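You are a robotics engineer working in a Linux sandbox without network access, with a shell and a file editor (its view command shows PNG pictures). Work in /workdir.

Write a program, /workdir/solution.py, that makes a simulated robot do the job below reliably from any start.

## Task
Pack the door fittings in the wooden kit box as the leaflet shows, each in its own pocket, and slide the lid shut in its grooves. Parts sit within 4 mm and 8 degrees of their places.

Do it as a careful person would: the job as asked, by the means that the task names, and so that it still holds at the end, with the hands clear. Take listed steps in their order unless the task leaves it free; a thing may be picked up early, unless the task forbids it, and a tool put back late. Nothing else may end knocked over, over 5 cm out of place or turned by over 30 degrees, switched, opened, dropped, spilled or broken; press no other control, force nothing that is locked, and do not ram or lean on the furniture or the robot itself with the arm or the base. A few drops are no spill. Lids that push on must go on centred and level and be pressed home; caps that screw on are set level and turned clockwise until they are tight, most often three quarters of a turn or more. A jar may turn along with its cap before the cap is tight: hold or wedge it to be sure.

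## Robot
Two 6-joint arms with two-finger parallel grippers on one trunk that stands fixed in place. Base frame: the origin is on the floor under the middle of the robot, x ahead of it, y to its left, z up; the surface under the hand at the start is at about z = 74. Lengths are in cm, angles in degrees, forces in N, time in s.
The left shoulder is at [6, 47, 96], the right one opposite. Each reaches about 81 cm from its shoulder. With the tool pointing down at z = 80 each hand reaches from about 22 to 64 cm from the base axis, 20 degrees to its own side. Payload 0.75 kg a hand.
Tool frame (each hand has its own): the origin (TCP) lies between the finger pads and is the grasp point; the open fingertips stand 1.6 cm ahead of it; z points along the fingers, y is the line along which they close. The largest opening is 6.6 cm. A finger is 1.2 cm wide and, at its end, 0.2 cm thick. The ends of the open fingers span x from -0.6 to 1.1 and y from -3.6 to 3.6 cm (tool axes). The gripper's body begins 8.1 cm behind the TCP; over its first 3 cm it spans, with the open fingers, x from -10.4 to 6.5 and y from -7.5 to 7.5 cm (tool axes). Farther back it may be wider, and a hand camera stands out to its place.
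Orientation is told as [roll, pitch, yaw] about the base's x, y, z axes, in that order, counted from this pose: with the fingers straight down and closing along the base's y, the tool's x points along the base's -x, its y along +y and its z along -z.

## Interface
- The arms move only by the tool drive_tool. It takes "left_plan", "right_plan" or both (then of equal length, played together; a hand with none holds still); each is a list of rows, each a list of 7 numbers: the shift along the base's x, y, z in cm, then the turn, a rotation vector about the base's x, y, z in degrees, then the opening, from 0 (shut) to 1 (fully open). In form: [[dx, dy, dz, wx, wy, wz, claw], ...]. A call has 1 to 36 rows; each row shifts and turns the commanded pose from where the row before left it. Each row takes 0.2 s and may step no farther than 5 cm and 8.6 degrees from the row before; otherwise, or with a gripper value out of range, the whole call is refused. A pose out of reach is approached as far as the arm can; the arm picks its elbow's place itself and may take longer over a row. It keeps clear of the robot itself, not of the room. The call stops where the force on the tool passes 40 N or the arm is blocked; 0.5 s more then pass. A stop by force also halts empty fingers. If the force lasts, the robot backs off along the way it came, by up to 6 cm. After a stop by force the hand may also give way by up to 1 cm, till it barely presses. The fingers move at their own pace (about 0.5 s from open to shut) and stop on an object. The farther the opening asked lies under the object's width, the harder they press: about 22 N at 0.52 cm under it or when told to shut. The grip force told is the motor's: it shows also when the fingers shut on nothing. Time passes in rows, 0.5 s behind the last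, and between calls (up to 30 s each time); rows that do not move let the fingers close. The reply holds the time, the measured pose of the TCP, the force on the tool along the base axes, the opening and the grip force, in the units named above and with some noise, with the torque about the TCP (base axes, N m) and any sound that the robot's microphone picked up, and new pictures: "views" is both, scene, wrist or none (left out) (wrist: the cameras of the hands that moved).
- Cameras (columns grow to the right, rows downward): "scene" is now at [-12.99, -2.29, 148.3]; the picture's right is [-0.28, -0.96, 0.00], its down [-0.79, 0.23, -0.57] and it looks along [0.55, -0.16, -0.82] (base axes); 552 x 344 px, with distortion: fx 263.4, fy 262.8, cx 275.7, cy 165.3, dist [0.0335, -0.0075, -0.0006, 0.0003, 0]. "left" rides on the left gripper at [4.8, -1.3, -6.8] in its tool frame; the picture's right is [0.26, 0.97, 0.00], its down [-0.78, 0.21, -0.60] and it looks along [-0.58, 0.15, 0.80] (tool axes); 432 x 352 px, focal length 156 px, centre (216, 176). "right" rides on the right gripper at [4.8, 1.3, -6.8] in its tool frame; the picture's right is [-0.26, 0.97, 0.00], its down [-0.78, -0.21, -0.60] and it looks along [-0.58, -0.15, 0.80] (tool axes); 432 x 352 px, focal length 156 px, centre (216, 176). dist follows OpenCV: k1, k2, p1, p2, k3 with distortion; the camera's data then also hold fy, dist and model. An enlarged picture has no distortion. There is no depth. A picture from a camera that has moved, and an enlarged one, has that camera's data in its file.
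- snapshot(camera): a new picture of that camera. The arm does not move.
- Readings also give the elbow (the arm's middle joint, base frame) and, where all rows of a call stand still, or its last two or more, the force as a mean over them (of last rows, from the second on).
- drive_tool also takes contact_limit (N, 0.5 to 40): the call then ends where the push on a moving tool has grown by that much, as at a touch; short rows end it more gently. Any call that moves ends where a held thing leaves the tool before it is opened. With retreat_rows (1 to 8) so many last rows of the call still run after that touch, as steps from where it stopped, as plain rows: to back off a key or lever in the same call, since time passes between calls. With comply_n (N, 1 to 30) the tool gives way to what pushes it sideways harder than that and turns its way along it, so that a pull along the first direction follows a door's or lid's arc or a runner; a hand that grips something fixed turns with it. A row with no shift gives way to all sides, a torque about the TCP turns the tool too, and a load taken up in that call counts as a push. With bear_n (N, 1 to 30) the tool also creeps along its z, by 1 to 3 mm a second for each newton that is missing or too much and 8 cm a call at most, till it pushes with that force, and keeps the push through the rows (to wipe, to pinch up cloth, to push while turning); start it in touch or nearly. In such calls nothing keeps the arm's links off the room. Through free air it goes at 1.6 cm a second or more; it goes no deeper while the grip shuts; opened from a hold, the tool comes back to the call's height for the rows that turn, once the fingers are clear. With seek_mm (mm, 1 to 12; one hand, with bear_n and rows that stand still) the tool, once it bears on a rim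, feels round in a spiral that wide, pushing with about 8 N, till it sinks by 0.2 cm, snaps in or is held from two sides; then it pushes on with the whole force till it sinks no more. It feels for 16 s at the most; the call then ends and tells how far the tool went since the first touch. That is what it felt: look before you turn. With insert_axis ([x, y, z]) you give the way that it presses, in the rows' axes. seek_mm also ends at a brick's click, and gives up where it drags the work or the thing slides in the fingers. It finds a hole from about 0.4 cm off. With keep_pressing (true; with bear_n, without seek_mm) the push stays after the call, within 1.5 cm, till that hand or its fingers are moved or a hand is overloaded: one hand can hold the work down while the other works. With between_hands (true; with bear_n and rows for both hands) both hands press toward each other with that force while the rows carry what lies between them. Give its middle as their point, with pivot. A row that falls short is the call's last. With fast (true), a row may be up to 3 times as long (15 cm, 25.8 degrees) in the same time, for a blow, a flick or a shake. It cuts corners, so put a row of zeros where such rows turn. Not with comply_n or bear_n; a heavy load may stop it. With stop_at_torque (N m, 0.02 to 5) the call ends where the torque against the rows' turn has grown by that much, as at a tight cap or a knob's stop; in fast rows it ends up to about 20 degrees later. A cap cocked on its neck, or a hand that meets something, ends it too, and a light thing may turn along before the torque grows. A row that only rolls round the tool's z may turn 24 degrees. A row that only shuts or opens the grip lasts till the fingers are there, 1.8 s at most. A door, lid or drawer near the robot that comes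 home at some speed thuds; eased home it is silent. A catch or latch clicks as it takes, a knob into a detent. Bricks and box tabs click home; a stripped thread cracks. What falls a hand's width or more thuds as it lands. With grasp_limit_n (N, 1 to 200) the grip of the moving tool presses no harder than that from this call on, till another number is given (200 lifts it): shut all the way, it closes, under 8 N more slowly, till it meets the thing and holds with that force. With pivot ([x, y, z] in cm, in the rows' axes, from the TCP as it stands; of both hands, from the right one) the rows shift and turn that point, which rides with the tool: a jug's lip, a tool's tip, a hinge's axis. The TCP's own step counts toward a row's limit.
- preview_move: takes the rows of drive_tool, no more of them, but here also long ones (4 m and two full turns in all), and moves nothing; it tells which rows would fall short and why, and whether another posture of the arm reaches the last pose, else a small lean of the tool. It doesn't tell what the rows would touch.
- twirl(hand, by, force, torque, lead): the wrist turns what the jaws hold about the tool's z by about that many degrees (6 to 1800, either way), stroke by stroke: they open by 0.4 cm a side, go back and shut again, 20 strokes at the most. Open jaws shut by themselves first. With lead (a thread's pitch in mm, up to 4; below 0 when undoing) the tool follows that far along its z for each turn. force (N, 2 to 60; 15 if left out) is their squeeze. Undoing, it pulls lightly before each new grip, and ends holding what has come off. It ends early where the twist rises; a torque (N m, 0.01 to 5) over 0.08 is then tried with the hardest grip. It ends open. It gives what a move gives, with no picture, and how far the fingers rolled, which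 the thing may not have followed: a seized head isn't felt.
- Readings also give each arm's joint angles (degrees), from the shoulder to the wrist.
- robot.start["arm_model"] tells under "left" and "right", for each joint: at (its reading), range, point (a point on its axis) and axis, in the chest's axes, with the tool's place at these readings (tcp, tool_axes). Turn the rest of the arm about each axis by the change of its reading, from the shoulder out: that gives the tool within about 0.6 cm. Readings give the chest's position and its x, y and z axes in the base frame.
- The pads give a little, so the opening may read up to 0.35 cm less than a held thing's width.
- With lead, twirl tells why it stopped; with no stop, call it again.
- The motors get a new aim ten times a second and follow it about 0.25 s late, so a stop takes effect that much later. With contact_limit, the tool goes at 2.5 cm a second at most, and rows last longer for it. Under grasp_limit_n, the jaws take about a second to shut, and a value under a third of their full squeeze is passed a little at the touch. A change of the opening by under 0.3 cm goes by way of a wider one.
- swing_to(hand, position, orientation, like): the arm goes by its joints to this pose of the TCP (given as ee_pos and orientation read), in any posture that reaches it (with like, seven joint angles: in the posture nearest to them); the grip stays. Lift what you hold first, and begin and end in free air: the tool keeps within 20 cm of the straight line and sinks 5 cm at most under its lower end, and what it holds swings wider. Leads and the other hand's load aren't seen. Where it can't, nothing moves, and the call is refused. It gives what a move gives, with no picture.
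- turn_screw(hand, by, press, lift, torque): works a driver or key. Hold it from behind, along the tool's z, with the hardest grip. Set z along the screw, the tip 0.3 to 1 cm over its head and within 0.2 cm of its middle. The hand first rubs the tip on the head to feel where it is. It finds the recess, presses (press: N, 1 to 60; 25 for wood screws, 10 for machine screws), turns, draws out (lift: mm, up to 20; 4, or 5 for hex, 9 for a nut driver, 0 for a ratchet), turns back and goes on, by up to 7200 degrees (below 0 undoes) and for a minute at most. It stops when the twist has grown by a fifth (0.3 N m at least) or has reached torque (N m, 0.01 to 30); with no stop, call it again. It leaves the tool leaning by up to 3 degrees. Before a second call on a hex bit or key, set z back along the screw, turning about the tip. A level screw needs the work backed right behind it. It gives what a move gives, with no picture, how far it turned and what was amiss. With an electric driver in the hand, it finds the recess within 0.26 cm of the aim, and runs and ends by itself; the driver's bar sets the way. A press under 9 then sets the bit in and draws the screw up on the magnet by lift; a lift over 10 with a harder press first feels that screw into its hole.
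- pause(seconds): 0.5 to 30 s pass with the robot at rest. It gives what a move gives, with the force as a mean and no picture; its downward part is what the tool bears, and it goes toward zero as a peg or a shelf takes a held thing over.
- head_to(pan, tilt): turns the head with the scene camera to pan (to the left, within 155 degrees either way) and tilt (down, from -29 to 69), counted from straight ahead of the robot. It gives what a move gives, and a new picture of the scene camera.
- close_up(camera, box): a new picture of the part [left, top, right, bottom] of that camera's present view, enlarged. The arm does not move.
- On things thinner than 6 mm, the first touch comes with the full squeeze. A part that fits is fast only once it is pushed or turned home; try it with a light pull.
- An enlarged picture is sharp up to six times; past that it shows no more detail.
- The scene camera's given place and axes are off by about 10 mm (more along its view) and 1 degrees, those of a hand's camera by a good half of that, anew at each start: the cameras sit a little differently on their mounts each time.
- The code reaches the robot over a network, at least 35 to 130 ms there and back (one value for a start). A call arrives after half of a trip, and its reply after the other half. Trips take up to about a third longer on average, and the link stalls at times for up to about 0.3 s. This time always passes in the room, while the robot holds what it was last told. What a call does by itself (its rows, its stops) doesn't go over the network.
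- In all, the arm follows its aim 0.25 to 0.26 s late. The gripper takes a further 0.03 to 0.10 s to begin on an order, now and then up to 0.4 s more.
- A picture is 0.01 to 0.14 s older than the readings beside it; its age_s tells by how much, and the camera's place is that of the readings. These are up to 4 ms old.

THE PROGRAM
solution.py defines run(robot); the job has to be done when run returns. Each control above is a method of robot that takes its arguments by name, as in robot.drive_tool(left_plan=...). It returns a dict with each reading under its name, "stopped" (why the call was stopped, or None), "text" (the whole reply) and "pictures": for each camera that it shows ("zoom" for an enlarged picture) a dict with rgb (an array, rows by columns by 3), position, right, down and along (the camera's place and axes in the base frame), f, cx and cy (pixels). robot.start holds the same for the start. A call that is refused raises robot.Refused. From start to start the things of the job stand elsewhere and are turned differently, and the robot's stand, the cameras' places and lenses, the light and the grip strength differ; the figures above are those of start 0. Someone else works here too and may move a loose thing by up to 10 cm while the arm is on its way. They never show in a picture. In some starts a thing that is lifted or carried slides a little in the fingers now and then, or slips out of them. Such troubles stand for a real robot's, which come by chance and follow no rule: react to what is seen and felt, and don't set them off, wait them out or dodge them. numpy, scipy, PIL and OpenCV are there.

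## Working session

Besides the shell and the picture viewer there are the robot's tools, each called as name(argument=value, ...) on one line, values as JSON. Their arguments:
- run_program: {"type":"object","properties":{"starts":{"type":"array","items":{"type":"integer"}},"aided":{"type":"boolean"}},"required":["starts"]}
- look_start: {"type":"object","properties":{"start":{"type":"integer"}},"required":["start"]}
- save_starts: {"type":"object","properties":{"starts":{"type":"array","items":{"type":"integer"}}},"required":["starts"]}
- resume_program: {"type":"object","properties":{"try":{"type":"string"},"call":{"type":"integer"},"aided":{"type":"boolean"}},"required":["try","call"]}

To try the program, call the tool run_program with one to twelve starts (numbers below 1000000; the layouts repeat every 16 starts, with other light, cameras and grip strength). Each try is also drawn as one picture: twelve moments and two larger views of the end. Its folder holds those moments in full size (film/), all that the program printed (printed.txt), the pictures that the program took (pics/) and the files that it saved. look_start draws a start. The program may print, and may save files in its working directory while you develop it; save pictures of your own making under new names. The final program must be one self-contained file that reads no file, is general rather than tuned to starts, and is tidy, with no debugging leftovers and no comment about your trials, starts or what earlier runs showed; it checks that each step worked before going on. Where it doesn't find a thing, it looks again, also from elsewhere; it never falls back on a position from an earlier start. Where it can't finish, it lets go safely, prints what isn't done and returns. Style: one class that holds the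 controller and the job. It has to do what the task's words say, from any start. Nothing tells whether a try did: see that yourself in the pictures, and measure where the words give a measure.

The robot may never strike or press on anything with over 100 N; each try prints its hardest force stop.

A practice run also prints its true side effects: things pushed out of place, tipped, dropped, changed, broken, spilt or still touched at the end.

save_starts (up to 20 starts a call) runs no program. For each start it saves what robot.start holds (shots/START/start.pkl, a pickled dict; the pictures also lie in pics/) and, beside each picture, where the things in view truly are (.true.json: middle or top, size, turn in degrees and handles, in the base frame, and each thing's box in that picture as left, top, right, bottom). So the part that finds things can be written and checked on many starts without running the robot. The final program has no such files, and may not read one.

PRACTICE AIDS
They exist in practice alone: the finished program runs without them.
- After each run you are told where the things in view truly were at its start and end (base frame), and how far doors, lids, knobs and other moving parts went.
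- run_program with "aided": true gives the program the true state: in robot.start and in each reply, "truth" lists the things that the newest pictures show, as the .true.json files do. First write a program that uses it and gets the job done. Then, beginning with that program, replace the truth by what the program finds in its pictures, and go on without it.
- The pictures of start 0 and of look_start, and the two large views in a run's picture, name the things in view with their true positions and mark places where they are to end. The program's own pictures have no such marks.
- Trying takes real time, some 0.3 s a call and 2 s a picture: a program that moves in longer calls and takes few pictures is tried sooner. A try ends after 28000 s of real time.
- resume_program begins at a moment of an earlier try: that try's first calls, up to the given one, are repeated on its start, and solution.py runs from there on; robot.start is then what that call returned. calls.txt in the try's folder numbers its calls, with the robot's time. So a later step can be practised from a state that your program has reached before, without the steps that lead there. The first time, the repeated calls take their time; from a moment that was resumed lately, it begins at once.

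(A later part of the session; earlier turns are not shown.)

run_program(starts=[1,2,12,6,9,0], aided=true)

```text
start 1: the program ran to its end; ended at 13 s after 8 calls; force stops 0; side effects: none; picture: runs/013_start1/film.png
truly, at the start (base frame, cm): wooden kit box middle [61.1, -4.4, 77.4], turned 88.0 degrees; sliding lid middle [36.2, -4.5, 75.2], turned -89.0 degrees; wall spacer middle [33.6, 21.5, 75.9], turned 154.0 degrees; wall spacer middle [43.5, 19.3, 75.9], turned -159.0 degrees; wall spacer middle [30.0, 15.2, 75.9], turned -120.0 degrees; wall spacer middle [43.0, 13.7, 75.9], turned -45.0 degrees; coach screw middle [33.9, 26.9, 74.6], turned -97.0 degrees; coach screw middle [62.2, 20.8, 74.6], turned -103.0 degrees; coach screw middle [49.0, 32.7, 74.6], turned -79.0 degrees; coach screw middle [61.3, 13.4, 74.6], turned -86.0 degrees; track stop middle [52.4, -30.0, 75.8], turned -150.0 degrees; track stop middle [61.0, -37.4, 75.8], turned 142.0 degrees; anti-jump disc middle [46.0, -33.1, 74.9], turned 157.0 degrees; anti-jump disc middle [65.0, -29.3, 74.9], turned -58.0 degrees; floor guide middle [50.9, -23.9, 75.7], turned 114.0 degrees; wax pot middle [37.0, -32.5, 76.3], turned -146.0 degrees
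truly, at the end (base frame, cm): wooden kit box middle [61.1, -4.4, 77.4], turned 88.0 degrees; sliding lid middle [36.2, -4.5, 75.2], turned -89.0 degrees; wall spacer middle [33.6, 21.5, 75.9], turned 154.0 degrees; wall spacer middle [43.5, 19.3, 75.9], turned -159.0 degrees; wall spacer middle [30.0, 15.2, 75.9], turned -120.0 degrees; wall spacer middle [43.0, 13.7, 75.9], turned -45.0 degrees; coach screw middle [33.9, 26.9, 74.6], turned -97.0 degrees; coach screw middle [62.2, 20.8, 74.6], turned -103.0 degrees; coach screw middle [49.0, 32.7, 74.6], turned -79.0 degrees; coach screw middle [61.3, 13.4, 74.6], turned -86.0 degrees; track stop middle [52.4, -30.0, 75.8], turned -150.0 degrees; track stop middle [61.0, -37.4, 75.8], turned 142.0 degrees; anti-jump disc middle [46.0, -33.1, 74.9], turned 157.0 degrees; anti-jump disc middle [65.0, -29.3, 74.9], turned -58.0 degrees; floor guide middle [50.9, -23.9, 75.7], turned 114.0 degrees; wax pot middle [37.0, -32.5, 76.3], turned -146.0 degrees

start 2: the program ran to its end; ended at 14 s after 8 calls; force stops 0; side effects: none; picture: runs/013_start2/film.png
truly, at the start (base frame, cm): wooden kit box middle [64.5, -10.9, 77.4], turned -96.0 degrees; sliding lid middle [40.7, -15.9, 75.2], turned -91.0 degrees; wall spacer middle [48.2, 18.9, 75.9], turned -108.0 degrees; wall spacer middle [35.4, 23.9, 75.9], turned 99.0 degrees; wall spacer middle [38.7, 4.1, 75.9], turned -113.0 degrees; wall spacer middle [44.9, 24.5, 75.9], turned 102.0 degrees; coach screw middle [68.3, 16.7, 74.6], turned 72.0 degrees; coach screw middle [58.2, 19.2, 76.0], turned -90.0 degrees; coach screw middle [47.9, 10.7, 74.6], turned 154.0 degrees; coach screw middle [55.5, 26.5, 74.6], turned -85.0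 degrees; track stop middle [60.2, -33.1, 75.8], turned 96.0 degrees; track stop middle [41.9, -36.4, 75.8], turned 17.0 degrees; anti-jump disc middle [49.6, -39.5, 74.9], turned 95.0 degrees; anti-jump disc middle [44.7, -48.6, 74.9], turned -152.0 degrees; floor guide middle [71.9, -33.5, 75.7], turned -50.0 degrees; wax pot middle [65.7, -36.9, 76.3], turned -20.0 degrees
truly, at the end (base frame, cm): wooden kit box middle [64.5, -10.9, 77.4], turned -96.0 degrees; sliding lid middle [40.7, -15.9, 75.2], turned -91.0 degrees; wall spacer middle [48.2, 18.9, 75.9], turned -108.0 degrees; wall spacer middle [35.4, 23.9, 75.9], turned 99.0 degrees; wall spacer middle [38.7, 4.1, 75.9], turned -113.0 degrees; wall spacer middle [44.9, 24.5, 75.9], turned 102.0 degrees; coach screw middle [68.3, 16.7, 74.6], turned 72.0 degrees; coach screw middle [58.2, 19.2, 76.0], turned -90.0 degrees; coach screw middle [47.9, 10.7, 74.6], turned 154.0 degrees; coach screw middle [55.5, 26.5, 74.6], turned -85.0 degrees; track stop middle [60.2, -33.1, 75.8], turned 96.0 degrees; track stop middle [41.9, -36.4, 75.8], turned 17.0 degrees; anti-jump disc middle [49.6, -39.5, 74.9], turned 95.0 degrees; anti-jump disc middle [44.7, -48.6, 74.9], turned -152.0 degrees; floor guide middle [71.9, -33.5, 75.7], turned -50.0 degrees; wax pot middle [65.7, -36.9, 76.3], turned -20.0 degrees

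start 12: the program ran to its end; ended at 14 s after 8 calls; force stops 0; side effects: none; picture: runs/013_start12/film.png
truly, at the start (base frame, cm): wooden kit box middle [59.5, -11.7, 77.4], turned -83.0 degrees; sliding lid middle [36.9, -10.7, 75.2], turned -91.0 degrees; wall spacer middle [35.2, 16.1, 75.9], turned 121.0 degrees; wall spacer middle [30.9, 9.8, 75.9], turned 144.0 degrees; wall spacer middle [47.3, 22.8, 75.9], turned 111.0 degrees; wall spacer middle [41.3, 8.7, 75.9], turned 110.0 degrees; coach screw middle [38.6, 23.6, 74.6], turned 89.0 degrees; coach screw middle [42.6, 15.1, 74.6], turned 70.0 degrees; coach screw middle [67.3, 12.3, 74.6], turned -48.0 degrees; coach screw middle [46.0, 27.8, 74.6], turned -88.0 degrees; track stop middle [55.8, -34.9, 75.8], turned -31.0 degrees; track stop middle [63.6, -40.8, 75.8], turned -102.0 degrees; anti-jump disc middle [49.3, -42.9, 74.9], turned 127.0 degrees; anti-jump disc middle [31.5, -31.3, 74.9], turned -99.0 degrees; floor guide middle [37.5, -47.1, 75.7], turned 168.0 degrees; wax pot middle [41.3, -40.8, 76.3], turned 0.0 degrees
truly, at the end (base frame, cm): wooden kit box middle [59.5, -11.7, 77.4], turned -83.0 degrees; sliding lid middle [36.9, -10.7, 75.2], turned -91.0 degrees; wall spacer middle [35.2, 16.1, 75.9], turned 121.0 degrees; wall spacer middle [30.9, 9.8, 75.9], turned 144.0 degrees; wall spacer middle [47.3, 22.8, 75.9], turned 111.0 degrees; wall spacer middle [41.3, 8.7, 75.9], turned 110.0 degrees; coach screw middle [38.6, 23.6, 74.6], turned 89.0 degrees; coach screw middle [42.6, 15.1, 74.6], turned 70.0 degrees; coach screw middle [67.3, 12.3, 74.6], turned -48.0 degrees; coach screw middle [46.0, 27.8, 74.6], turned -88.0 degrees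; track stop middle [55.8, -34.9, 75.8], turned -31.0 degrees; track stop middle [63.6, -40.8, 75.8], turned -102.0 degrees; anti-jump disc middle [49.3, -42.9, 74.9], turned 127.0 degrees; anti-jump disc middle [31.5, -31.3, 74.9], turned -99.0 degrees; floor guide middle [37.5, -47.1, 75.7], turned 168.0 degrees; wax pot middle [41.3, -40.8, 76.3], turned 0.0 degrees

start 6: the program ran to its end; ended at 14 s after 8 calls; force stops 0; side effects: none; picture: runs/013_start6/film.png
truly, at the start (base frame, cm): wooden kit box middle [54.5, -0.3, 77.4], turned -93.0 degrees; sliding lid middle [32.6, -4.1, 75.2], turned -95.0 degrees; wall spacer middle [32.5, 36.4, 75.9], turned -34.0 degrees; wall spacer middle [36.0, 27.3, 75.9], turned 162.0 degrees; wall spacer middle [40.2, 19.2, 75.9], turned -92.0 degrees; wall spacer middle [32.7, 21.5, 75.9], turned -146.0 degrees; coach screw middle [27.5, 21.1, 74.6], turned 174.0 degrees; coach screw middle [58.6, 29.8, 74.6], turned -85.0 degrees; coach screw middle [51.6, 35.2, 74.6], turned 90.0 degrees; coach screw middle [57.8, 22.9, 74.6], turned 150.0 degrees; track stop middle [58.7, -20.7, 75.8], turned 113.0 degrees; track stop middle [52.5, -38.5, 75.8], turned -114.0 degrees; anti-jump disc middle [37.0, -36.3, 74.9], turned -81.0 degrees; anti-jump disc middle [26.1, -34.1, 74.9], turned -26.0 degrees; floor guide middle [41.1, -29.4, 75.7], turned -84.0 degrees; wax pot middle [60.3, -33.5, 76.3], turned -171.0 degrees
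truly, at the end (base frame, cm): wooden kit box middle [54.5, -0.3, 77.4], turned -93.0 degrees; sliding lid middle [32.6, -4.1, 75.2], turned -95.0 degrees; wall spacer middle [32.5, 36.4, 75.9], turned -34.0 degrees; wall spacer middle [36.0, 27.3, 75.9], turned 162.0 degrees; wall spacer middle [40.2, 19.2, 75.9], turned -92.0 degrees; wall spacer middle [32.7, 21.5, 75.9], turned -146.0 degrees; coach screw middle [27.5, 21.1, 74.6], turned 174.0 degrees; coach screw middle [58.6, 29.8, 74.6], turned -85.0 degrees; coach screw middle [51.6, 35.2, 74.6], turned 90.0 degrees; coach screw middle [57.8, 22.9, 74.6], turned 150.0 degrees; track stop middle [58.7, -20.7, 75.8], turned 113.0 degrees; track stop middle [52.5, -38.5, 75.8], turned -114.0 degrees; anti-jump disc middle [37.0, -36.3, 74.9], turned -81.0 degrees; anti-jump disc middle [26.1, -34.1, 74.9], turned -26.0 degrees; floor guide middle [41.1, -29.4, 75.7], turned -84.0 degrees; wax pot middle [60.3, -33.5, 76.3], turned -171.0 degrees

start 9: the program ran to its end; ended at 14 s after 8 calls; force stops 0; side effects: none; picture: runs/013_start9/film.png
truly, at the start (base frame, cm): wooden kit box middle [58.2, 7.2, 77.4], turned -92.0 degrees; sliding lid middle [36.7, 5.4, 75.2], turned -90.0 degrees; wall spacer middle [30.9, 37.7, 75.9], turned 80.0 degrees; wall spacer middle [32.4, 31.0, 75.9], turned -169.0 degrees; wall spacer middle [64.1, 25.8, 75.9], turned -176.0 degrees; wall spacer middle [44.1, 37.8, 75.9], turned -133.0 degrees; coach screw middle [53.0, 40.0, 76.0], turned -92.0 degrees; coach screw middle [60.0, 38.9, 74.6], turned -171.0 degrees; coach screw middle [42.2, 25.7, 74.6], turned -44.0 degrees; coach screw middle [63.1, 31.2, 74.6], turned 79.0 degrees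; track stop middle [72.9, -17.4, 75.8], turned -11.0 degrees; track stop middle [45.0, -19.6, 75.8], turned -51.0 degrees; anti-jump disc middle [55.3, -12.2, 74.9], turned -39.0 degrees; anti-jump disc middle [61.0, -31.5, 74.9], turned 88.0 degrees; floor guide middle [56.8, -22.0, 75.7], turned 39.0 degrees; wax pot middle [44.5, -32.0, 76.3], turned -101.0 degrees
truly, at the end (base frame, cm): wooden kit box middle [58.2, 7.2, 77.4], turned -92.0 degrees; sliding lid middle [36.7, 5.4, 75.2], turned -90.0 degrees; wall spacer middle [30.9, 37.7, 75.9], turned 80.0 degrees; wall spacer middle [32.4, 31.0, 75.9], turned -169.0 degrees; wall spacer middle [64.1, 25.8, 75.9], turned -176.0 degrees; wall spacer middle [44.1, 37.8, 75.9], turned -133.0 degrees; coach screw middle [53.0, 40.0, 76.0], turned -92.0 degrees; coach screw middle [60.0, 38.9, 74.6], turned -171.0 degrees; coach screw middle [42.2, 25.7, 74.6], turned -44.0 degrees; coach screw middle [63.1, 31.2, 74.6], turned 79.0 degrees; track stop middle [72.9, -17.4, 75.8], turned -11.0 degrees; track stop middle [45.0, -19.6, 75.8], turned -51.0 degrees; anti-jump disc middle [55.3, -12.2, 74.9], turned -39.0 degrees; anti-jump disc middle [61.0, -31.5, 74.9], turned 88.0 degrees; floor guide middle [56.8, -22.0, 75.7], turned 39.0 degrees; wax pot middle [44.5, -32.0, 76.3], turned -101.0 degrees

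start 0: the program ran to its end; ended at 14 s after 8 calls; force stops 0; side effects: none; picture: runs/013_start0/film.png
truly, at the start (base frame, cm): wooden kit box middle [59.1, -4.6, 77.4], turned -87.0 degrees; sliding lid middle [36.0, -5.3, 75.2], turned -91.0 degrees; wall spacer middle [29.4, 29.0, 75.9], turned -141.0 degrees; wall spacer middle [34.7, 28.0, 75.9], turned -63.0 degrees; wall spacer middle [28.2, 12.9, 75.9], turned 19.0 degrees; wall spacer middle [40.1, 25.1, 75.9], turned -42.0 degrees; coach screw middle [54.6, 25.0, 75.2], turned 173.0 degrees; coach screw middle [43.0, 16.6, 74.6], turned 124.0 degrees; coach screw middle [57.6, 32.1, 74.6], turned -91.0 degrees; coach screw middle [60.5, 13.4, 74.6], turned 89.0 degrees; track stop middle [40.0, -32.8, 75.8], turned -47.0 degrees; track stop middle [32.8, -35.4, 75.8], turned -106.0 degrees; anti-jump disc middle [56.2, -25.3, 74.9], turned 16.0 degrees; anti-jump disc middle [58.2, -35.0, 74.9], turned -40.0 degrees; floor guide middle [70.1, -43.5, 75.7], turned -75.0 degrees; wax pot middle [66.6, -24.4, 76.3], turned 95.0 degrees
truly, at the end (base frame, cm): wooden kit box middle [59.1, -4.6, 77.4], turned -87.0 degrees; sliding lid middle [36.0, -5.3, 75.2], turned -91.0 degrees; wall spacer middle [29.4, 29.0, 75.9], turned -141.0 degrees; wall spacer middle [34.7, 28.0, 75.9], turned -63.0 degrees; wall spacer middle [28.2, 12.9, 75.9], turned 19.0 degrees; wall spacer middle [40.1, 25.1, 75.9], turned -42.0 degrees; coach screw middle [54.6, 25.0, 75.2], turned 173.0 degrees; coach screw middle [43.0, 16.6, 74.6], turned 124.0 degrees; coach screw middle [57.6, 32.1, 74.6], turned -91.0 degrees; coach screw middle [60.5, 13.4, 74.6], turned 89.0 degrees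; track stop middle [40.0, -32.8, 75.8], turned -47.0 degrees; track stop middle [32.8, -35.4, 75.8], turned -106.0 degrees; anti-jump disc middle [56.2, -25.3, 74.9], turned 16.0 degrees; anti-jump disc middle [58.2, -35.0, 74.9], turned -40.0 degrees; floor guide middle [70.1, -43.5, 75.7], turned -75.0 degrees; wax pot middle [66.6, -24.4, 76.3], turned 95.0 degrees
```

```bash
cd /workdir; ls; wc -l src/*.py exp/*.py tools/*.py
```

```text
__pycache__
dev.json
exp
lib0.py
pics
runs
shots
solution.py
src
start0
tools
   122 src/a_geometry.py
   122 src/b_shapes.py
   201 src/c_things.py
   201 src/d_vision.py
   173 src/e_arm.py
   103 src/f_planning.py
   124 src/g_finding.py
   144 src/h_control.py
    23 src/i_survey.py
   203 src/j_handling.py
    85 src/k_job.py
    63 exp/dev.py
    58 exp/e1.py
    11 exp/e2.py
    18 exp/e3.py
    40 exp/e4.py
     5 exp/e5.py
    12 exp/rec.py
    26 tools/ba.py
    30 tools/ba2.py
    11 tools/boxba.py
     9 tools/boxba2.py
    47 tools/boxfit.py
     4 tools/build.py
     7 tools/calls.py
    25 tools/dev.py
    27 tools/fing.py
    25 tools/fing2.py
    32 tools/kinfit.py
    13 tools/mont.py
    38 tools/parts.py
    38 tools/plantest.py
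    26 tools/pnp0.py
    30 tools/servo.py
    18 tools/servo2.py
    25 tools/servo3.py
    22 tools/topview.py
  2161 total
```

```bash
cd /workdir; cat src/a_geometry.py src/b_shapes.py src/c_things.py
```

```text
"""Packs the door fittings into the kit box as the leaflet shows and slides the lid shut.

Lengths are in cm and angles in degrees. Poses are 4 x 4 matrices.
"""
import contextlib

import cv2
import numpy as np
from scipy import ndimage
from scipy.optimize import least_squares
from scipy.spatial import ConvexHull
from scipy.spatial.transform import Rotation

TABLE_Z = 74.0
UP = np.array([0.0, 0.0, 1.0])


# ---------------------------------------------------------------- geometry

def rot(vector):
    return Rotation.from_rotvec(np.radians(vector)).as_matrix()


def rotvec(matrix):
    return np.degrees(Rotation.from_matrix(matrix[:3, :3]).as_rotvec())


def frame(place=(0, 0, 0), axes=None):
    pose = np.eye(4)
    pose[:3, 3] = place
    if axes is not None:
        pose[:3, :3] = axes
    return pose


def flat(x, y, z, yaw):
    return frame((x, y, z), rot((0, 0, yaw)))


def inv(pose):
    return frame(-pose[:3, :3].T @ pose[:3, 3], pose[:3, :3].T)


def carry(pose, points):
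    return np.asarray(points, float) @ pose[:3, :3].T + pose[:3, 3]


def shifted(pose, shift):
    return frame(pose[:3, 3] + shift, pose[:3, :3])


def nudged(pose, step):
    """The pose shifted by step[:3] and turned about its own origin by step[3:]."""
    return frame(pose[:3, 3] + step[:3], rot(step[3:]) @ pose[:3, :3])


def gap(goal, pose):
    """The step that nudges pose onto goal."""
    return np.r_[goal[:3, 3] - pose[:3, 3], rotvec(goal[:3, :3] @ pose[:3, :3].T)]


def spread_about(pivot, pose, sizes):
    """Nudges of a pose, as columns, that come of shifts along and turns about the axes of a pivot."""
    shifts, turns = pivot[:3, :3] * sizes[:3], pivot[:3, :3] * sizes[3:]
    swings = np.cross(np.radians(turns.T), pose[:3, 3] - pivot[:3, 3]).T
    return np.block([[shifts, swings], [np.zeros((3, 3)), turns]])


def heading(vector):
    return np.degrees(np.arctan2(vector[1], vector[0]))


def yaw_of(pose):
    return heading(pose[:3, 0])


def angle_between(a, b):
    return np.degrees(np.arccos(np.clip(np.dot(a, b) / norm(a) / norm(b), -1, 1)))


def wrap(angle, period=360.0):
    return (angle + period / 2) % period - period / 2


def norm(vectors):
    return np.linalg.norm(vectors, axis=-1)


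def unit(vectors):
    return vectors / np.maximum(norm(vectors), 1e-9)[..., None]


def circle(x, y, radius, corners=32, phase=0.0):
    turn = np.radians(phase) + np.arange(corners) * 2 * np.pi / corners
    return np.c_[x + radius * np.cos(turn), y + radius * np.sin(turn)]


def rectangle(x0, x1, y0, y1):
    return np.array([[x0, y0], [x1, y0], [x1, y1], [x0, y1]], float)


def prism(outline, z0, z1):
    return np.vstack([np.c_[outline, np.full(len(outline), z)] for z in (z0, z1)])


def block(x0, x1, y0, y1, z0, z1):
    return prism(rectangle(x0, x1, y0, y1), z0, z1)


def turned(profile, corners=24, phase=0.0):
    """Corners of a round piece about z, from pairs of (z, radius)."""
    return np.vstack([np.c_[circle(0, 0, r, corners, phase), np.full(corners, z)] for z, r in profile])


def dotted(segments, spacing):
    """Points spread along line segments, and the direction at each."""
    points, ways = [], []
    for a, b in segments:
        count = max(1, int(round(norm(b - a) / spacing)))
        points.append(a + np.outer((np.arange(count) + 0.5) / count, b - a))
        ways.append(np.tile(unit(b - a), (count, 1)))
    return np.vstack(points), np.vstack(ways)


# ---------------------------------------------------------------- shapes of the things

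# Brightness and warmth (red less blue) of upper faces, the table being (1, 0).
LOOKS = {'table': (1.0, 0.0), 'wood': (1.25, 0.72), 'foam': (0.88, -0.08), 'black': (0.3, 0.0),
         'white': (1.75, 0.15), 'yellow': (0.95, 1.3), 'red': (0.5, 0.65), 'metal': (1.5, 0.0),
         'walnut': (0.6, 0.35), 'finger': (0.15, 0.02), 'hole': (0.04, 0.0), 'unknown': (np.nan, np.nan)}
SIDE_SHADE = 0.45


class Solid:
    """A convex piece of one material."""

    def __init__(self, corners, look):
        hull = ConvexHull(corners)
        self.corners = corners[hull.vertices]
        self.planes = np.unique(hull.equations.round(6), axis=0)
        self.look = np.array(LOOKS[look])
        self.middle = (corners.min(0) + corners.max(0)) / 2
        self.radius = norm(corners - self.middle).max()
        self.segments = []
        for face, near in enumerate(hull.neighbors):
            for k, other in enumerate(near):
                if other > face and hull.equations[face, :3] @ hull.equations[other, :3] < 0.9995:
                    self.segments.append(corners[np.delete(hull.simplices[face], k)])

    def cast(self, origin, rays, up):
        """Distance to the solid along each ray, and its look there."""
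        depth, look = np.full(len(rays), np.inf), np.zeros((len(rays), 2))
        to_middle = self.middle - origin
        near = np.flatnonzero(to_middle @ to_middle - (rays @ to_middle) ** 2 < self.radius ** 2)
        if len(near):
            slope = rays[near] @ self.planes[:, :3].T
            slope[np.abs(slope) < 1e-9] = 1e-9
            reach = -(self.planes[:, :3] @ origin + self.planes[:, 3]) / slope
            entry = np.where(slope < 0, reach, -np.inf)
            first, last = entry.max(1), np.where(slope > 0, reach, np.inf).min(1)
            depth[near] = np.where((first < last) & (last > 0), np.maximum(first, 0), np.inf)
            facing = np.clip(self.planes[entry.argmax(1), :3] @ up, 0, 1)
            look[near] = np.outer(SIDE_SHADE + (1 - SIDE_SHADE) * facing, self.look)
        return depth, look

    def tops(self, pose, spots):
        """The height of the solid's upper face over each spot of the table, or zero."""
        normals = self.planes[:, :3] @ pose[:3, :3].T
        rises = np.where(np.abs(normals[:, 2]) < 1e-4, 1e-4, normals[:, 2])
        levels = (normals @ pose[:3, 3] - self.planes[:, 3] - spots @ normals[:, :2].T) / rises
        upper, lower = levels[:, rises > 0].min(1), levels[:, rises < 0].max(1)
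        return np.where(upper >= lower, upper, 0)

    def holds(self, points, margin):
        return (points @ self.planes[:, :3].T + self.planes[:, 3]).max(-1) < -margin


class Foam:
    """The insert of the box: a slab with pockets, each an outline and the height of its floor."""
    CELL = 0.015

    def __init__(self, half_x, half_y, top, bottom, pockets):
        self.half, self.top, self.bottom = np.array([half_x, half_y]), top, bottom
        self.corners = block(-half_x, half_x, -half_y, half_y, bottom, top)
        self.floors = np.full((int(2 * half_y / self.CELL), int(2 * half_x / self.CELL)), top, np.float32)
        self.segments = []
        for outline, floor in sorted(pockets, key=lambda pocket: -pocket[1]):
            cells = np.round(((outline + self.half) / self.CELL - 0.5) * 16).astype(np.int32)
            cv2.fillPoly(self.floors, [cells], floor, shift=4)
        for outline, z in [(o, z) for o, floor in pockets for z in (top, floor)] + [
                (rectangle(-half_x, half_x, -half_y, half_y), top)]:
            ring = np.c_[outline, np.full(len(outline), z)]
            self.segments += list(zip(ring, np.roll(ring, -1, 0)))

    def floor_at(self, points):
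        cells = ((points[..., :2] + self.half) / self.CELL).astype(int)
        rows, columns = self.floors.shape
        return self.floors[np.clip(cells[..., 1], 0, rows - 1), np.clip(cells[..., 0], 0, columns - 1)]

    def tops(self, pose, spots):
        own = (spots - pose[:2, 3]) @ pose[:2, :2]
        return np.where((np.abs(own) < self.half).all(1), pose[2, 3] + self.floor_at(own), 0)

    def cast(self, origin, rays, up):
        fall = np.maximum(-rays[:, 2], 1e-6)
        entry = (origin[2] - self.top) / fall
        over = (np.abs(origin[:2] + rays[:, :2] * entry[:, None]) < self.half).all(1)
        depth, look = np.where(over, entry, np.inf), np.tile(LOOKS['foam'], (len(rays), 1))
        sunk = np.flatnonzero(over)
        sunk = sunk[self.floor_at(origin + rays[sunk] * entry[sunk, None]) < self.top - 0.01]
        if len(sunk):
            heights = np.linspace(self.top, self.bottom - 0.01, 41)
            reach = (origin[2] - heights) / fall[sunk, None]
            floors = self.floor_at(origin + rays[sunk, None] * reach[..., None])
            step, each = np.maximum((heights < floors).argmax(1), 1), np.arange(len(sunk))
            wall = floors[each, step] > floors[each, step - 1] + 0.01
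            depth[sunk] = reach[each, step]
            look[sunk] *= np.where(wall, 0.35, 0.9)[:, None]
            look[sunk[~wall & (floors[each, step] < self.bottom + 0.01)]] = 0.85 * np.array(LOOKS['wood'])
        return depth, look


class Shape:
    """A rigid thing made of pieces, with points along its edges to be matched in pictures.

    The edges of bare pieces are not matched. A shiny thing may look lighter or darker than its ground.
    """

    def __init__(self, pieces, spacing, bare=(), shiny=False):
        self.pieces, self.shiny = list(pieces) + list(bare), shiny
        self.points, self.ways = dotted([s for piece in pieces for s in piece.segments], spacing)
        self.corners = np.vstack([piece.corners for piece in pieces])


def cast(scene, origin, rays):
    """What rays from one point meet first in a scene, a list of (shape, pose)."""
    depth, look = np.full(len(rays), np.inf), np.tile(LOOKS['table'], (len(rays), 1))
    for shape, pose in scene:
        own_origin, own_rays = carry(inv(pose), origin), rays @ pose[:3, :3]
        for piece in shape.pieces:
            reach, seen = piece.cast(own_origin, own_rays, pose[2, :3])
            nearer = reach < depth
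            depth[nearer], look[nearer] = reach[nearer], seen[nearer]
    return depth, look


BOX_TOP, LEDGE, FOAM_TOP = 6.9, 5.6, 2.09
SPACER_SPOTS = [(-11.2 + 4.6 * i, 5.5) for i in range(4)]
DISC_SPOTS = [(1.2, -5.3), (6.3, -5.3)]
SCREW_SPOTS = [-11.8 + 2.8 * i for i in range(4)]
PINCH = np.array([0.35, 0.0, 1.35])
SLACK = 0.6


def box_shape():
    """The box about the middle of its base: x along it, y towards its back wall."""
    pockets = [(circle(x, y, 1.36), 0.8) for x, y in SPACER_SPOTS]
    pockets += [(circle(x, y, 1.76), 1.35) for x, y in DISC_SPOTS]
    pockets += [(circle(10.0, 5.3, 1.61), 0.8), (rectangle(10.04, 12.56, -7.48, -2.96), 0.8),
                (rectangle(-13.6, -1.6, -4.6, -1.82), 0.95)]
    stop = np.array([[-1.86, -1.26], [1.86, -1.26], [1.86, -0.78], [2.88, -0.78],
                     [2.88, 0.78], [1.86, 0.78], [1.86, 1.26], [-1.86, 1.26]])
    pockets += [(stop + [2.2, 0.2], 0.8), (stop * [-1, 1] + [10.4, 0.2], 0.8)]
    for x in SCREW_SPOTS:
        pockets += [(rectangle(x - 0.515, x + 0.515, -1.82, 0.38), 1.62),
                    (rectangle(x - 0.515, x + 0.515, -6.75, -4.6), 1.62),
                    (rectangle(x - 0.88, x + 0.88, -7.54, -6.75), 1.21)]
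    walls = [block(-14, 14, 8.5, 9.4, 0, BOX_TOP), block(-14, 14, -9.4, -8.5, 0, LEDGE)]
    for side in (1, -1):
        walls += [block(14 * side, 15 * side, -9.4, 9.4, 0, LEDGE),
                  block(14.55 * side, 15 * side, -9.4, 9.4, LEDGE, BOX_TOP),
                  block(14 * side, 14.55 * side, -6.6, 9.4, LEDGE, BOX_TOP)]
    return Shape([Solid(wall, 'wood') for wall in walls] + [Foam(14, 8.5, FOAM_TOP, 0.8, pockets)], 0.3)


def lid_shape():
    corner = np.array([[14.45, 8.42], [13.97, 8.9]])
    board = np.vstack([corner, corner[::-1] * [-1, 1], -corner, -corner[::-1] * [-1, 1]])
    return Shape([Solid(prism(board, 0, 0.6), 'wood'), Solid(block(-4.9, 4.9, -0.8, 0.8, 0.6, 2.4), 'walnut')], 0.3)


def rack_shape():
    bars = [(-4.8, -1.1, 2.0), (-1.1, 1.7, 0.6), (1.7, 4.8, 2.0)]
    return Shape([Solid(block(-7.2, 7.2, y0, y1, 0, top), 'wood') for y0, y1, top in bars], 0.25)


def screw_shape():
    pieces = [turned([(-3.8, 0.82), (-3.22, 0.82)], 6), turned([(-3.22, 0.445), (-0.5, 0.445)], 12, 15),
              turned([(-0.5, 0.4), (3.08, 0.4), (3.8, 0.03)], 12, 15)]
    return Shape([Solid(piece[:, [0, 2, 1]], 'black') for piece in pieces], 0.15)


def guide_shape():
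    pieces = [Solid(block(-1.2, 1.2, -2.2, 2.2, -1.7, -1.4), 'metal'),
              Solid(block(-0.25, 0.25, -2.2, 2.2, -1.4, 1.7), 'metal')]
    return Shape(pieces, 0.15, shiny=True)


def disc_shape():
    return Shape([Solid(turned([(-0.9, 1.58), (-0.78, 1.7), (0.78, 1.7), (0.9, 1.58)], 32), 'white'),
                  Solid(turned([(-0.91, 0.29), (0.91, 0.29)], 12), 'black')], 0.15)


def stop_shape():
    body = [block(-2.3, 1.3, -0.4, 0.4, -1.8, -0.4)] + [block(-2.3, 1.3, y, y + 0.8, -1.8, 1.8) for y in (-1.2, 0.4)]
    bumper = turned([(1.3, 0.7), (2.06, 0.7), (2.3, 0.48)], 16)[:, [2, 0, 1]] - 0.8 * UP
    return Shape([Solid(piece, 'black') for piece in body] + [Solid(bumper, 'red')], 0.15)


def wax_shape():
    return Shape([Solid(turned([(-2.3, 1.55), (0.46, 1.55), (1.0, 1.07)], 32), 'yellow'),
                  Solid(turned([(1.0, 1.07), (2.21, 1.07), (2.3, 0.98)], 24), 'black')], 0.15)


def spacer_shape():
    return Shape([Solid(turned([(-1.9, 1.3), (1.9, 1.3)], 24), 'black'),
                  Solid(turned([(-1.91, 0.54), (1.91, 0.54)], 16), 'hole')], 0.15)


def finger_section(z):
    """The corners of a finger's cut at a place along the tool; y counts outward from the gap."""
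    x0, x1, outer = (np.interp(z, (-8, -5, -2, 1.49), values) for values in (
        (-3.0, -2.54, -1.43, -0.14), (2.7, 2.14, 1.51, 0.84), (3.0, 2.96, 1.76, 0.18)))
    return np.c_[rectangle(x0, x1, 0.104 * (1.5 - z), outer), np.full(4, z)]


def fingers_shape(opening):
    ring = circle(1.43, -5.14, 1.4, 12)
    knuckle = np.vstack([np.c_[ring[:, 0], np.full(12, y), ring[:, 1]] for y in (0.6, 2.7)] + [finger_section(-8)])
    blades = [np.vstack([finger_section(z) for z in ends]) for ends in ((1.49, -2), (-2, -5))]

    def pair(corners, look):
        return [Solid((corners + [0, opening / 2, 0]) * [1, side, 1], look) for side in (1, -1)]

    return Shape(pair(blades[0], 'finger') + pair(blades[1], 'finger'), 0.12, bare=pair(knuckle, 'unknown'))


def hand_points():
    """Points on the shut hand's lower skin, and the way that each goes for a centimetre of opening."""
    cuts = [finger_section(z) for z in (1.49, 1.0, 0.4, -0.3, -1.1, -2, -3, -4, -5, -6.4)]
    finger = np.vstack(cuts + [(cut[2:3] + cut[3:]) / 2 for cut in cuts])
    body = []
    for x0, x1, half, z in ((-3.8, 3.8, 8.0, -7.5), (4.0, 7.0, 2.8, -6.2), (-10.9, -4.5, 2.8, -7.5),
                            (-10.9, 4.5, 2.8, -12.5), (-3.8, 3.8, 8.0, -11.5)):
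        rim = np.c_[rectangle(x0, x1, -half, half), np.full(4, z)]
        body += [rim, dotted(zip(rim, np.roll(rim, 1, 0)), 1.0 if z > -10 else 3.0)[0]]
    points = np.vstack([finger, finger * [1, -1, 1]] + body)
    ways = np.zeros_like(points)
    ways[:2 * len(finger), 1] = np.repeat([0.5, -0.5], len(finger))
    return points, ways


HAND_POINTS, HAND_WAYS = hand_points()


def hand_at(openings):
    return HAND_POINTS + np.multiply.outer(openings, HAND_WAYS)


class Kind:
    """A sort of thing: its shape, how it may be gripped, how it can lie, and the turns that leave it as it was.

    A pinch is a point, the line along which the fingers close there, the width, and a cost.
    The first rest is the usual one.
    """

    def __init__(self, name, shape, pinches=(), rests=((0, 0, 0),), turns=((0, 0, 0),), axis=None):
        self.name, self.shape, self.axis = name, shape, axis
        self.turns = np.array([frame(axes=rot(turn)) for turn in turns])
        if axis == 2:
            self.turns = np.array([flat(0, 0, 0, yaw) @ turn for turn in self.turns for yaw in range(0, 360, 15)])
        self.rests = [frame(-UP * (shape.corners @ rot(rest)[2]).min(), rot(rest)) for rest in rests]
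        self.radius = norm(shape.corners[:, :2]).max()
        grips = [(self.grip(point, line * side, swing), width, cost)
                 for point, line, width, cost in pinches for side in ((1,) if axis == 2 else (1, -1))
                 for swing in (range(-180, 180, 10) if len(rests) > 1 else range(-60, 61, 10))]
        if axis == 1:
            grips = [(shifted(grip, -grip[:3, 2] * sunk), width, cost + 4 * sunk) for grip, width, cost in grips
                     if (sunk := self.sunk(grip, width)) < 0.5]
        grips = [grip for grip in grips if not self.fouls(*grip[:2])]
        self.grips, self.widths, self.costs = (np.array([grip[k] for grip in grips]) for k in range(3))

    @staticmethod
    def grip(point, line, swing):
        """The tool's pose in the thing's frame when it pinches a point."""
        along = rot(line * swing) @ unit(line * line[2] - UP)
        axes = np.c_[np.cross(line, along), line, along]
        return frame(point - axes @ PINCH, axes)

    def sunk(self, grip, width):
        """How far a grip must draw back for the fingertips just to touch the table."""
        tool = self.rests[0] @ grip
        return max((carry(tool, hand_at(width + SLACK))[:, 2].min() + 0.17) / tool[2, 2], 0)

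    def fouls(self, grip, width):
        points = carry(grip, hand_at(width + 0.2))
        return any(piece.holds(points, 0.03).any() for piece in self.shape.pieces if isinstance(piece, Solid))

    def levelled(self, pose):
        """The same pose, spun about the thing's own round axis till its x lies level."""
        if self.axis is None or abs(pose[2, self.axis]) > 0.98:
            return pose
        axis = pose[:3, self.axis]
        x = unit(np.cross(axis, UP))
        return frame(pose[:3, 3], np.c_[x, axis, np.cross(x, axis)] if self.axis == 1 else
                     np.c_[x, np.cross(axis, x), axis])


X, Y = np.eye(3)[:2]
HALF_TURN = ((0, 0, 0), (0, 0, 180))
FLIP = ((0, 0, 0), (180, 0, 0))
ON_SIDE = ((0, 0, 0), (90, 0, 0))
BOX = Kind('box', box_shape(), [((x, y, z - 1.5), Y, 0.9, abs(x)) for x in (-1.5, 0, 1.5)
                                for y, z in ((-8.95, LEDGE), (8.95, BOX_TOP))])
LID = Kind('lid', lid_shape(), [((0, 0, 1.2), Y, 1.6, 0)], turns=HALF_TURN)
RACK = Kind('rack', rack_shape())
SCREW = Kind('coach screw', screw_shape(), axis=1, rests=((-2.2, 0, 0),), pinches=[
    (rot((0, roll, 0)) @ (0, y, -0.25), rot((0, roll, 0)) @ X, 0.85, 0.8 * abs(y - 0.4))
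    for y in (-2.1, -1.2, -0.3, 0.4, 1.3, 2.2) for roll in (-35, -28, -20, -10, 0, 10, 20, 28, 35)])
GUIDE = Kind('floor guide', guide_shape(), turns=HALF_TURN, rests=((0, 0, 0), (0, 107, 0)),
             pinches=[((0, 0, 0.5), X, 0.5, 0), ((0, 0, 1.0), X, 0.5, 0.5), ((0, 0, 0.6), Y, 4.4, 2.0)])
DISC = Kind('anti-jump disc', disc_shape(), [((0, 0, 0.15), X, 3.4, 0)], ON_SIDE, FLIP, axis=2)
STOP = Kind('track stop', stop_shape(), rests=((0, 0, 0), (90, 0, 0), (-90, 0, 0), (0, -90, 0), (180, 0, 0)),
            pinches=[((-0.5, 0, 0.2), Y, 2.4, 0), ((-0.5, 0.75, 0.8), X, 3.6, 2.0), ((-0.5, -0.75, 0.8), X, 3.6, 2.0)])
WAX = Kind('wax pot', wax_shape(), [((0, 0, -0.2), X, 3.1, 0), ((0, 0, 1.55), X, 2.14, 1.0)],
           ON_SIDE + ((180, 0, 0),), axis=2)
SPACER = Kind('wall spacer', spacer_shape(), [((0, 0, 0.2), X, 2.6, 0), ((0, 0, 0.9), X, 2.6, 0.5)],
              ON_SIDE, FLIP, axis=2)

# The seats of the parts in the box, in the order of the leaflet.
SEATS = ([(SCREW, flat(x, -3.64, 2.07, 0)) for x in SCREW_SPOTS]
         + [(GUIDE, flat(11.3, -5.22, 2.5, 0))] + [(DISC, flat(x, y, 2.25, 0)) for x, y in DISC_SPOTS]
         + [(STOP, flat(2.7, 0.2, 2.6, 0)), (STOP, flat(9.9, 0.2, 2.6, 180))]
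         + [(WAX, flat(10.0, 5.3, 3.1, 0))] + [(SPACER, flat(x, y, 2.7, 0)) for x, y in SPACER_SPOTS])


class Thing:
    """A thing on the table. A packed part has a seat, its pose in the box."""

    def __init__(self, kind, pose):
        self.kind, self.pose, self.seat = kind, pose, None

    @property
    def place(self):
        return self.pose[:3, 3]
```

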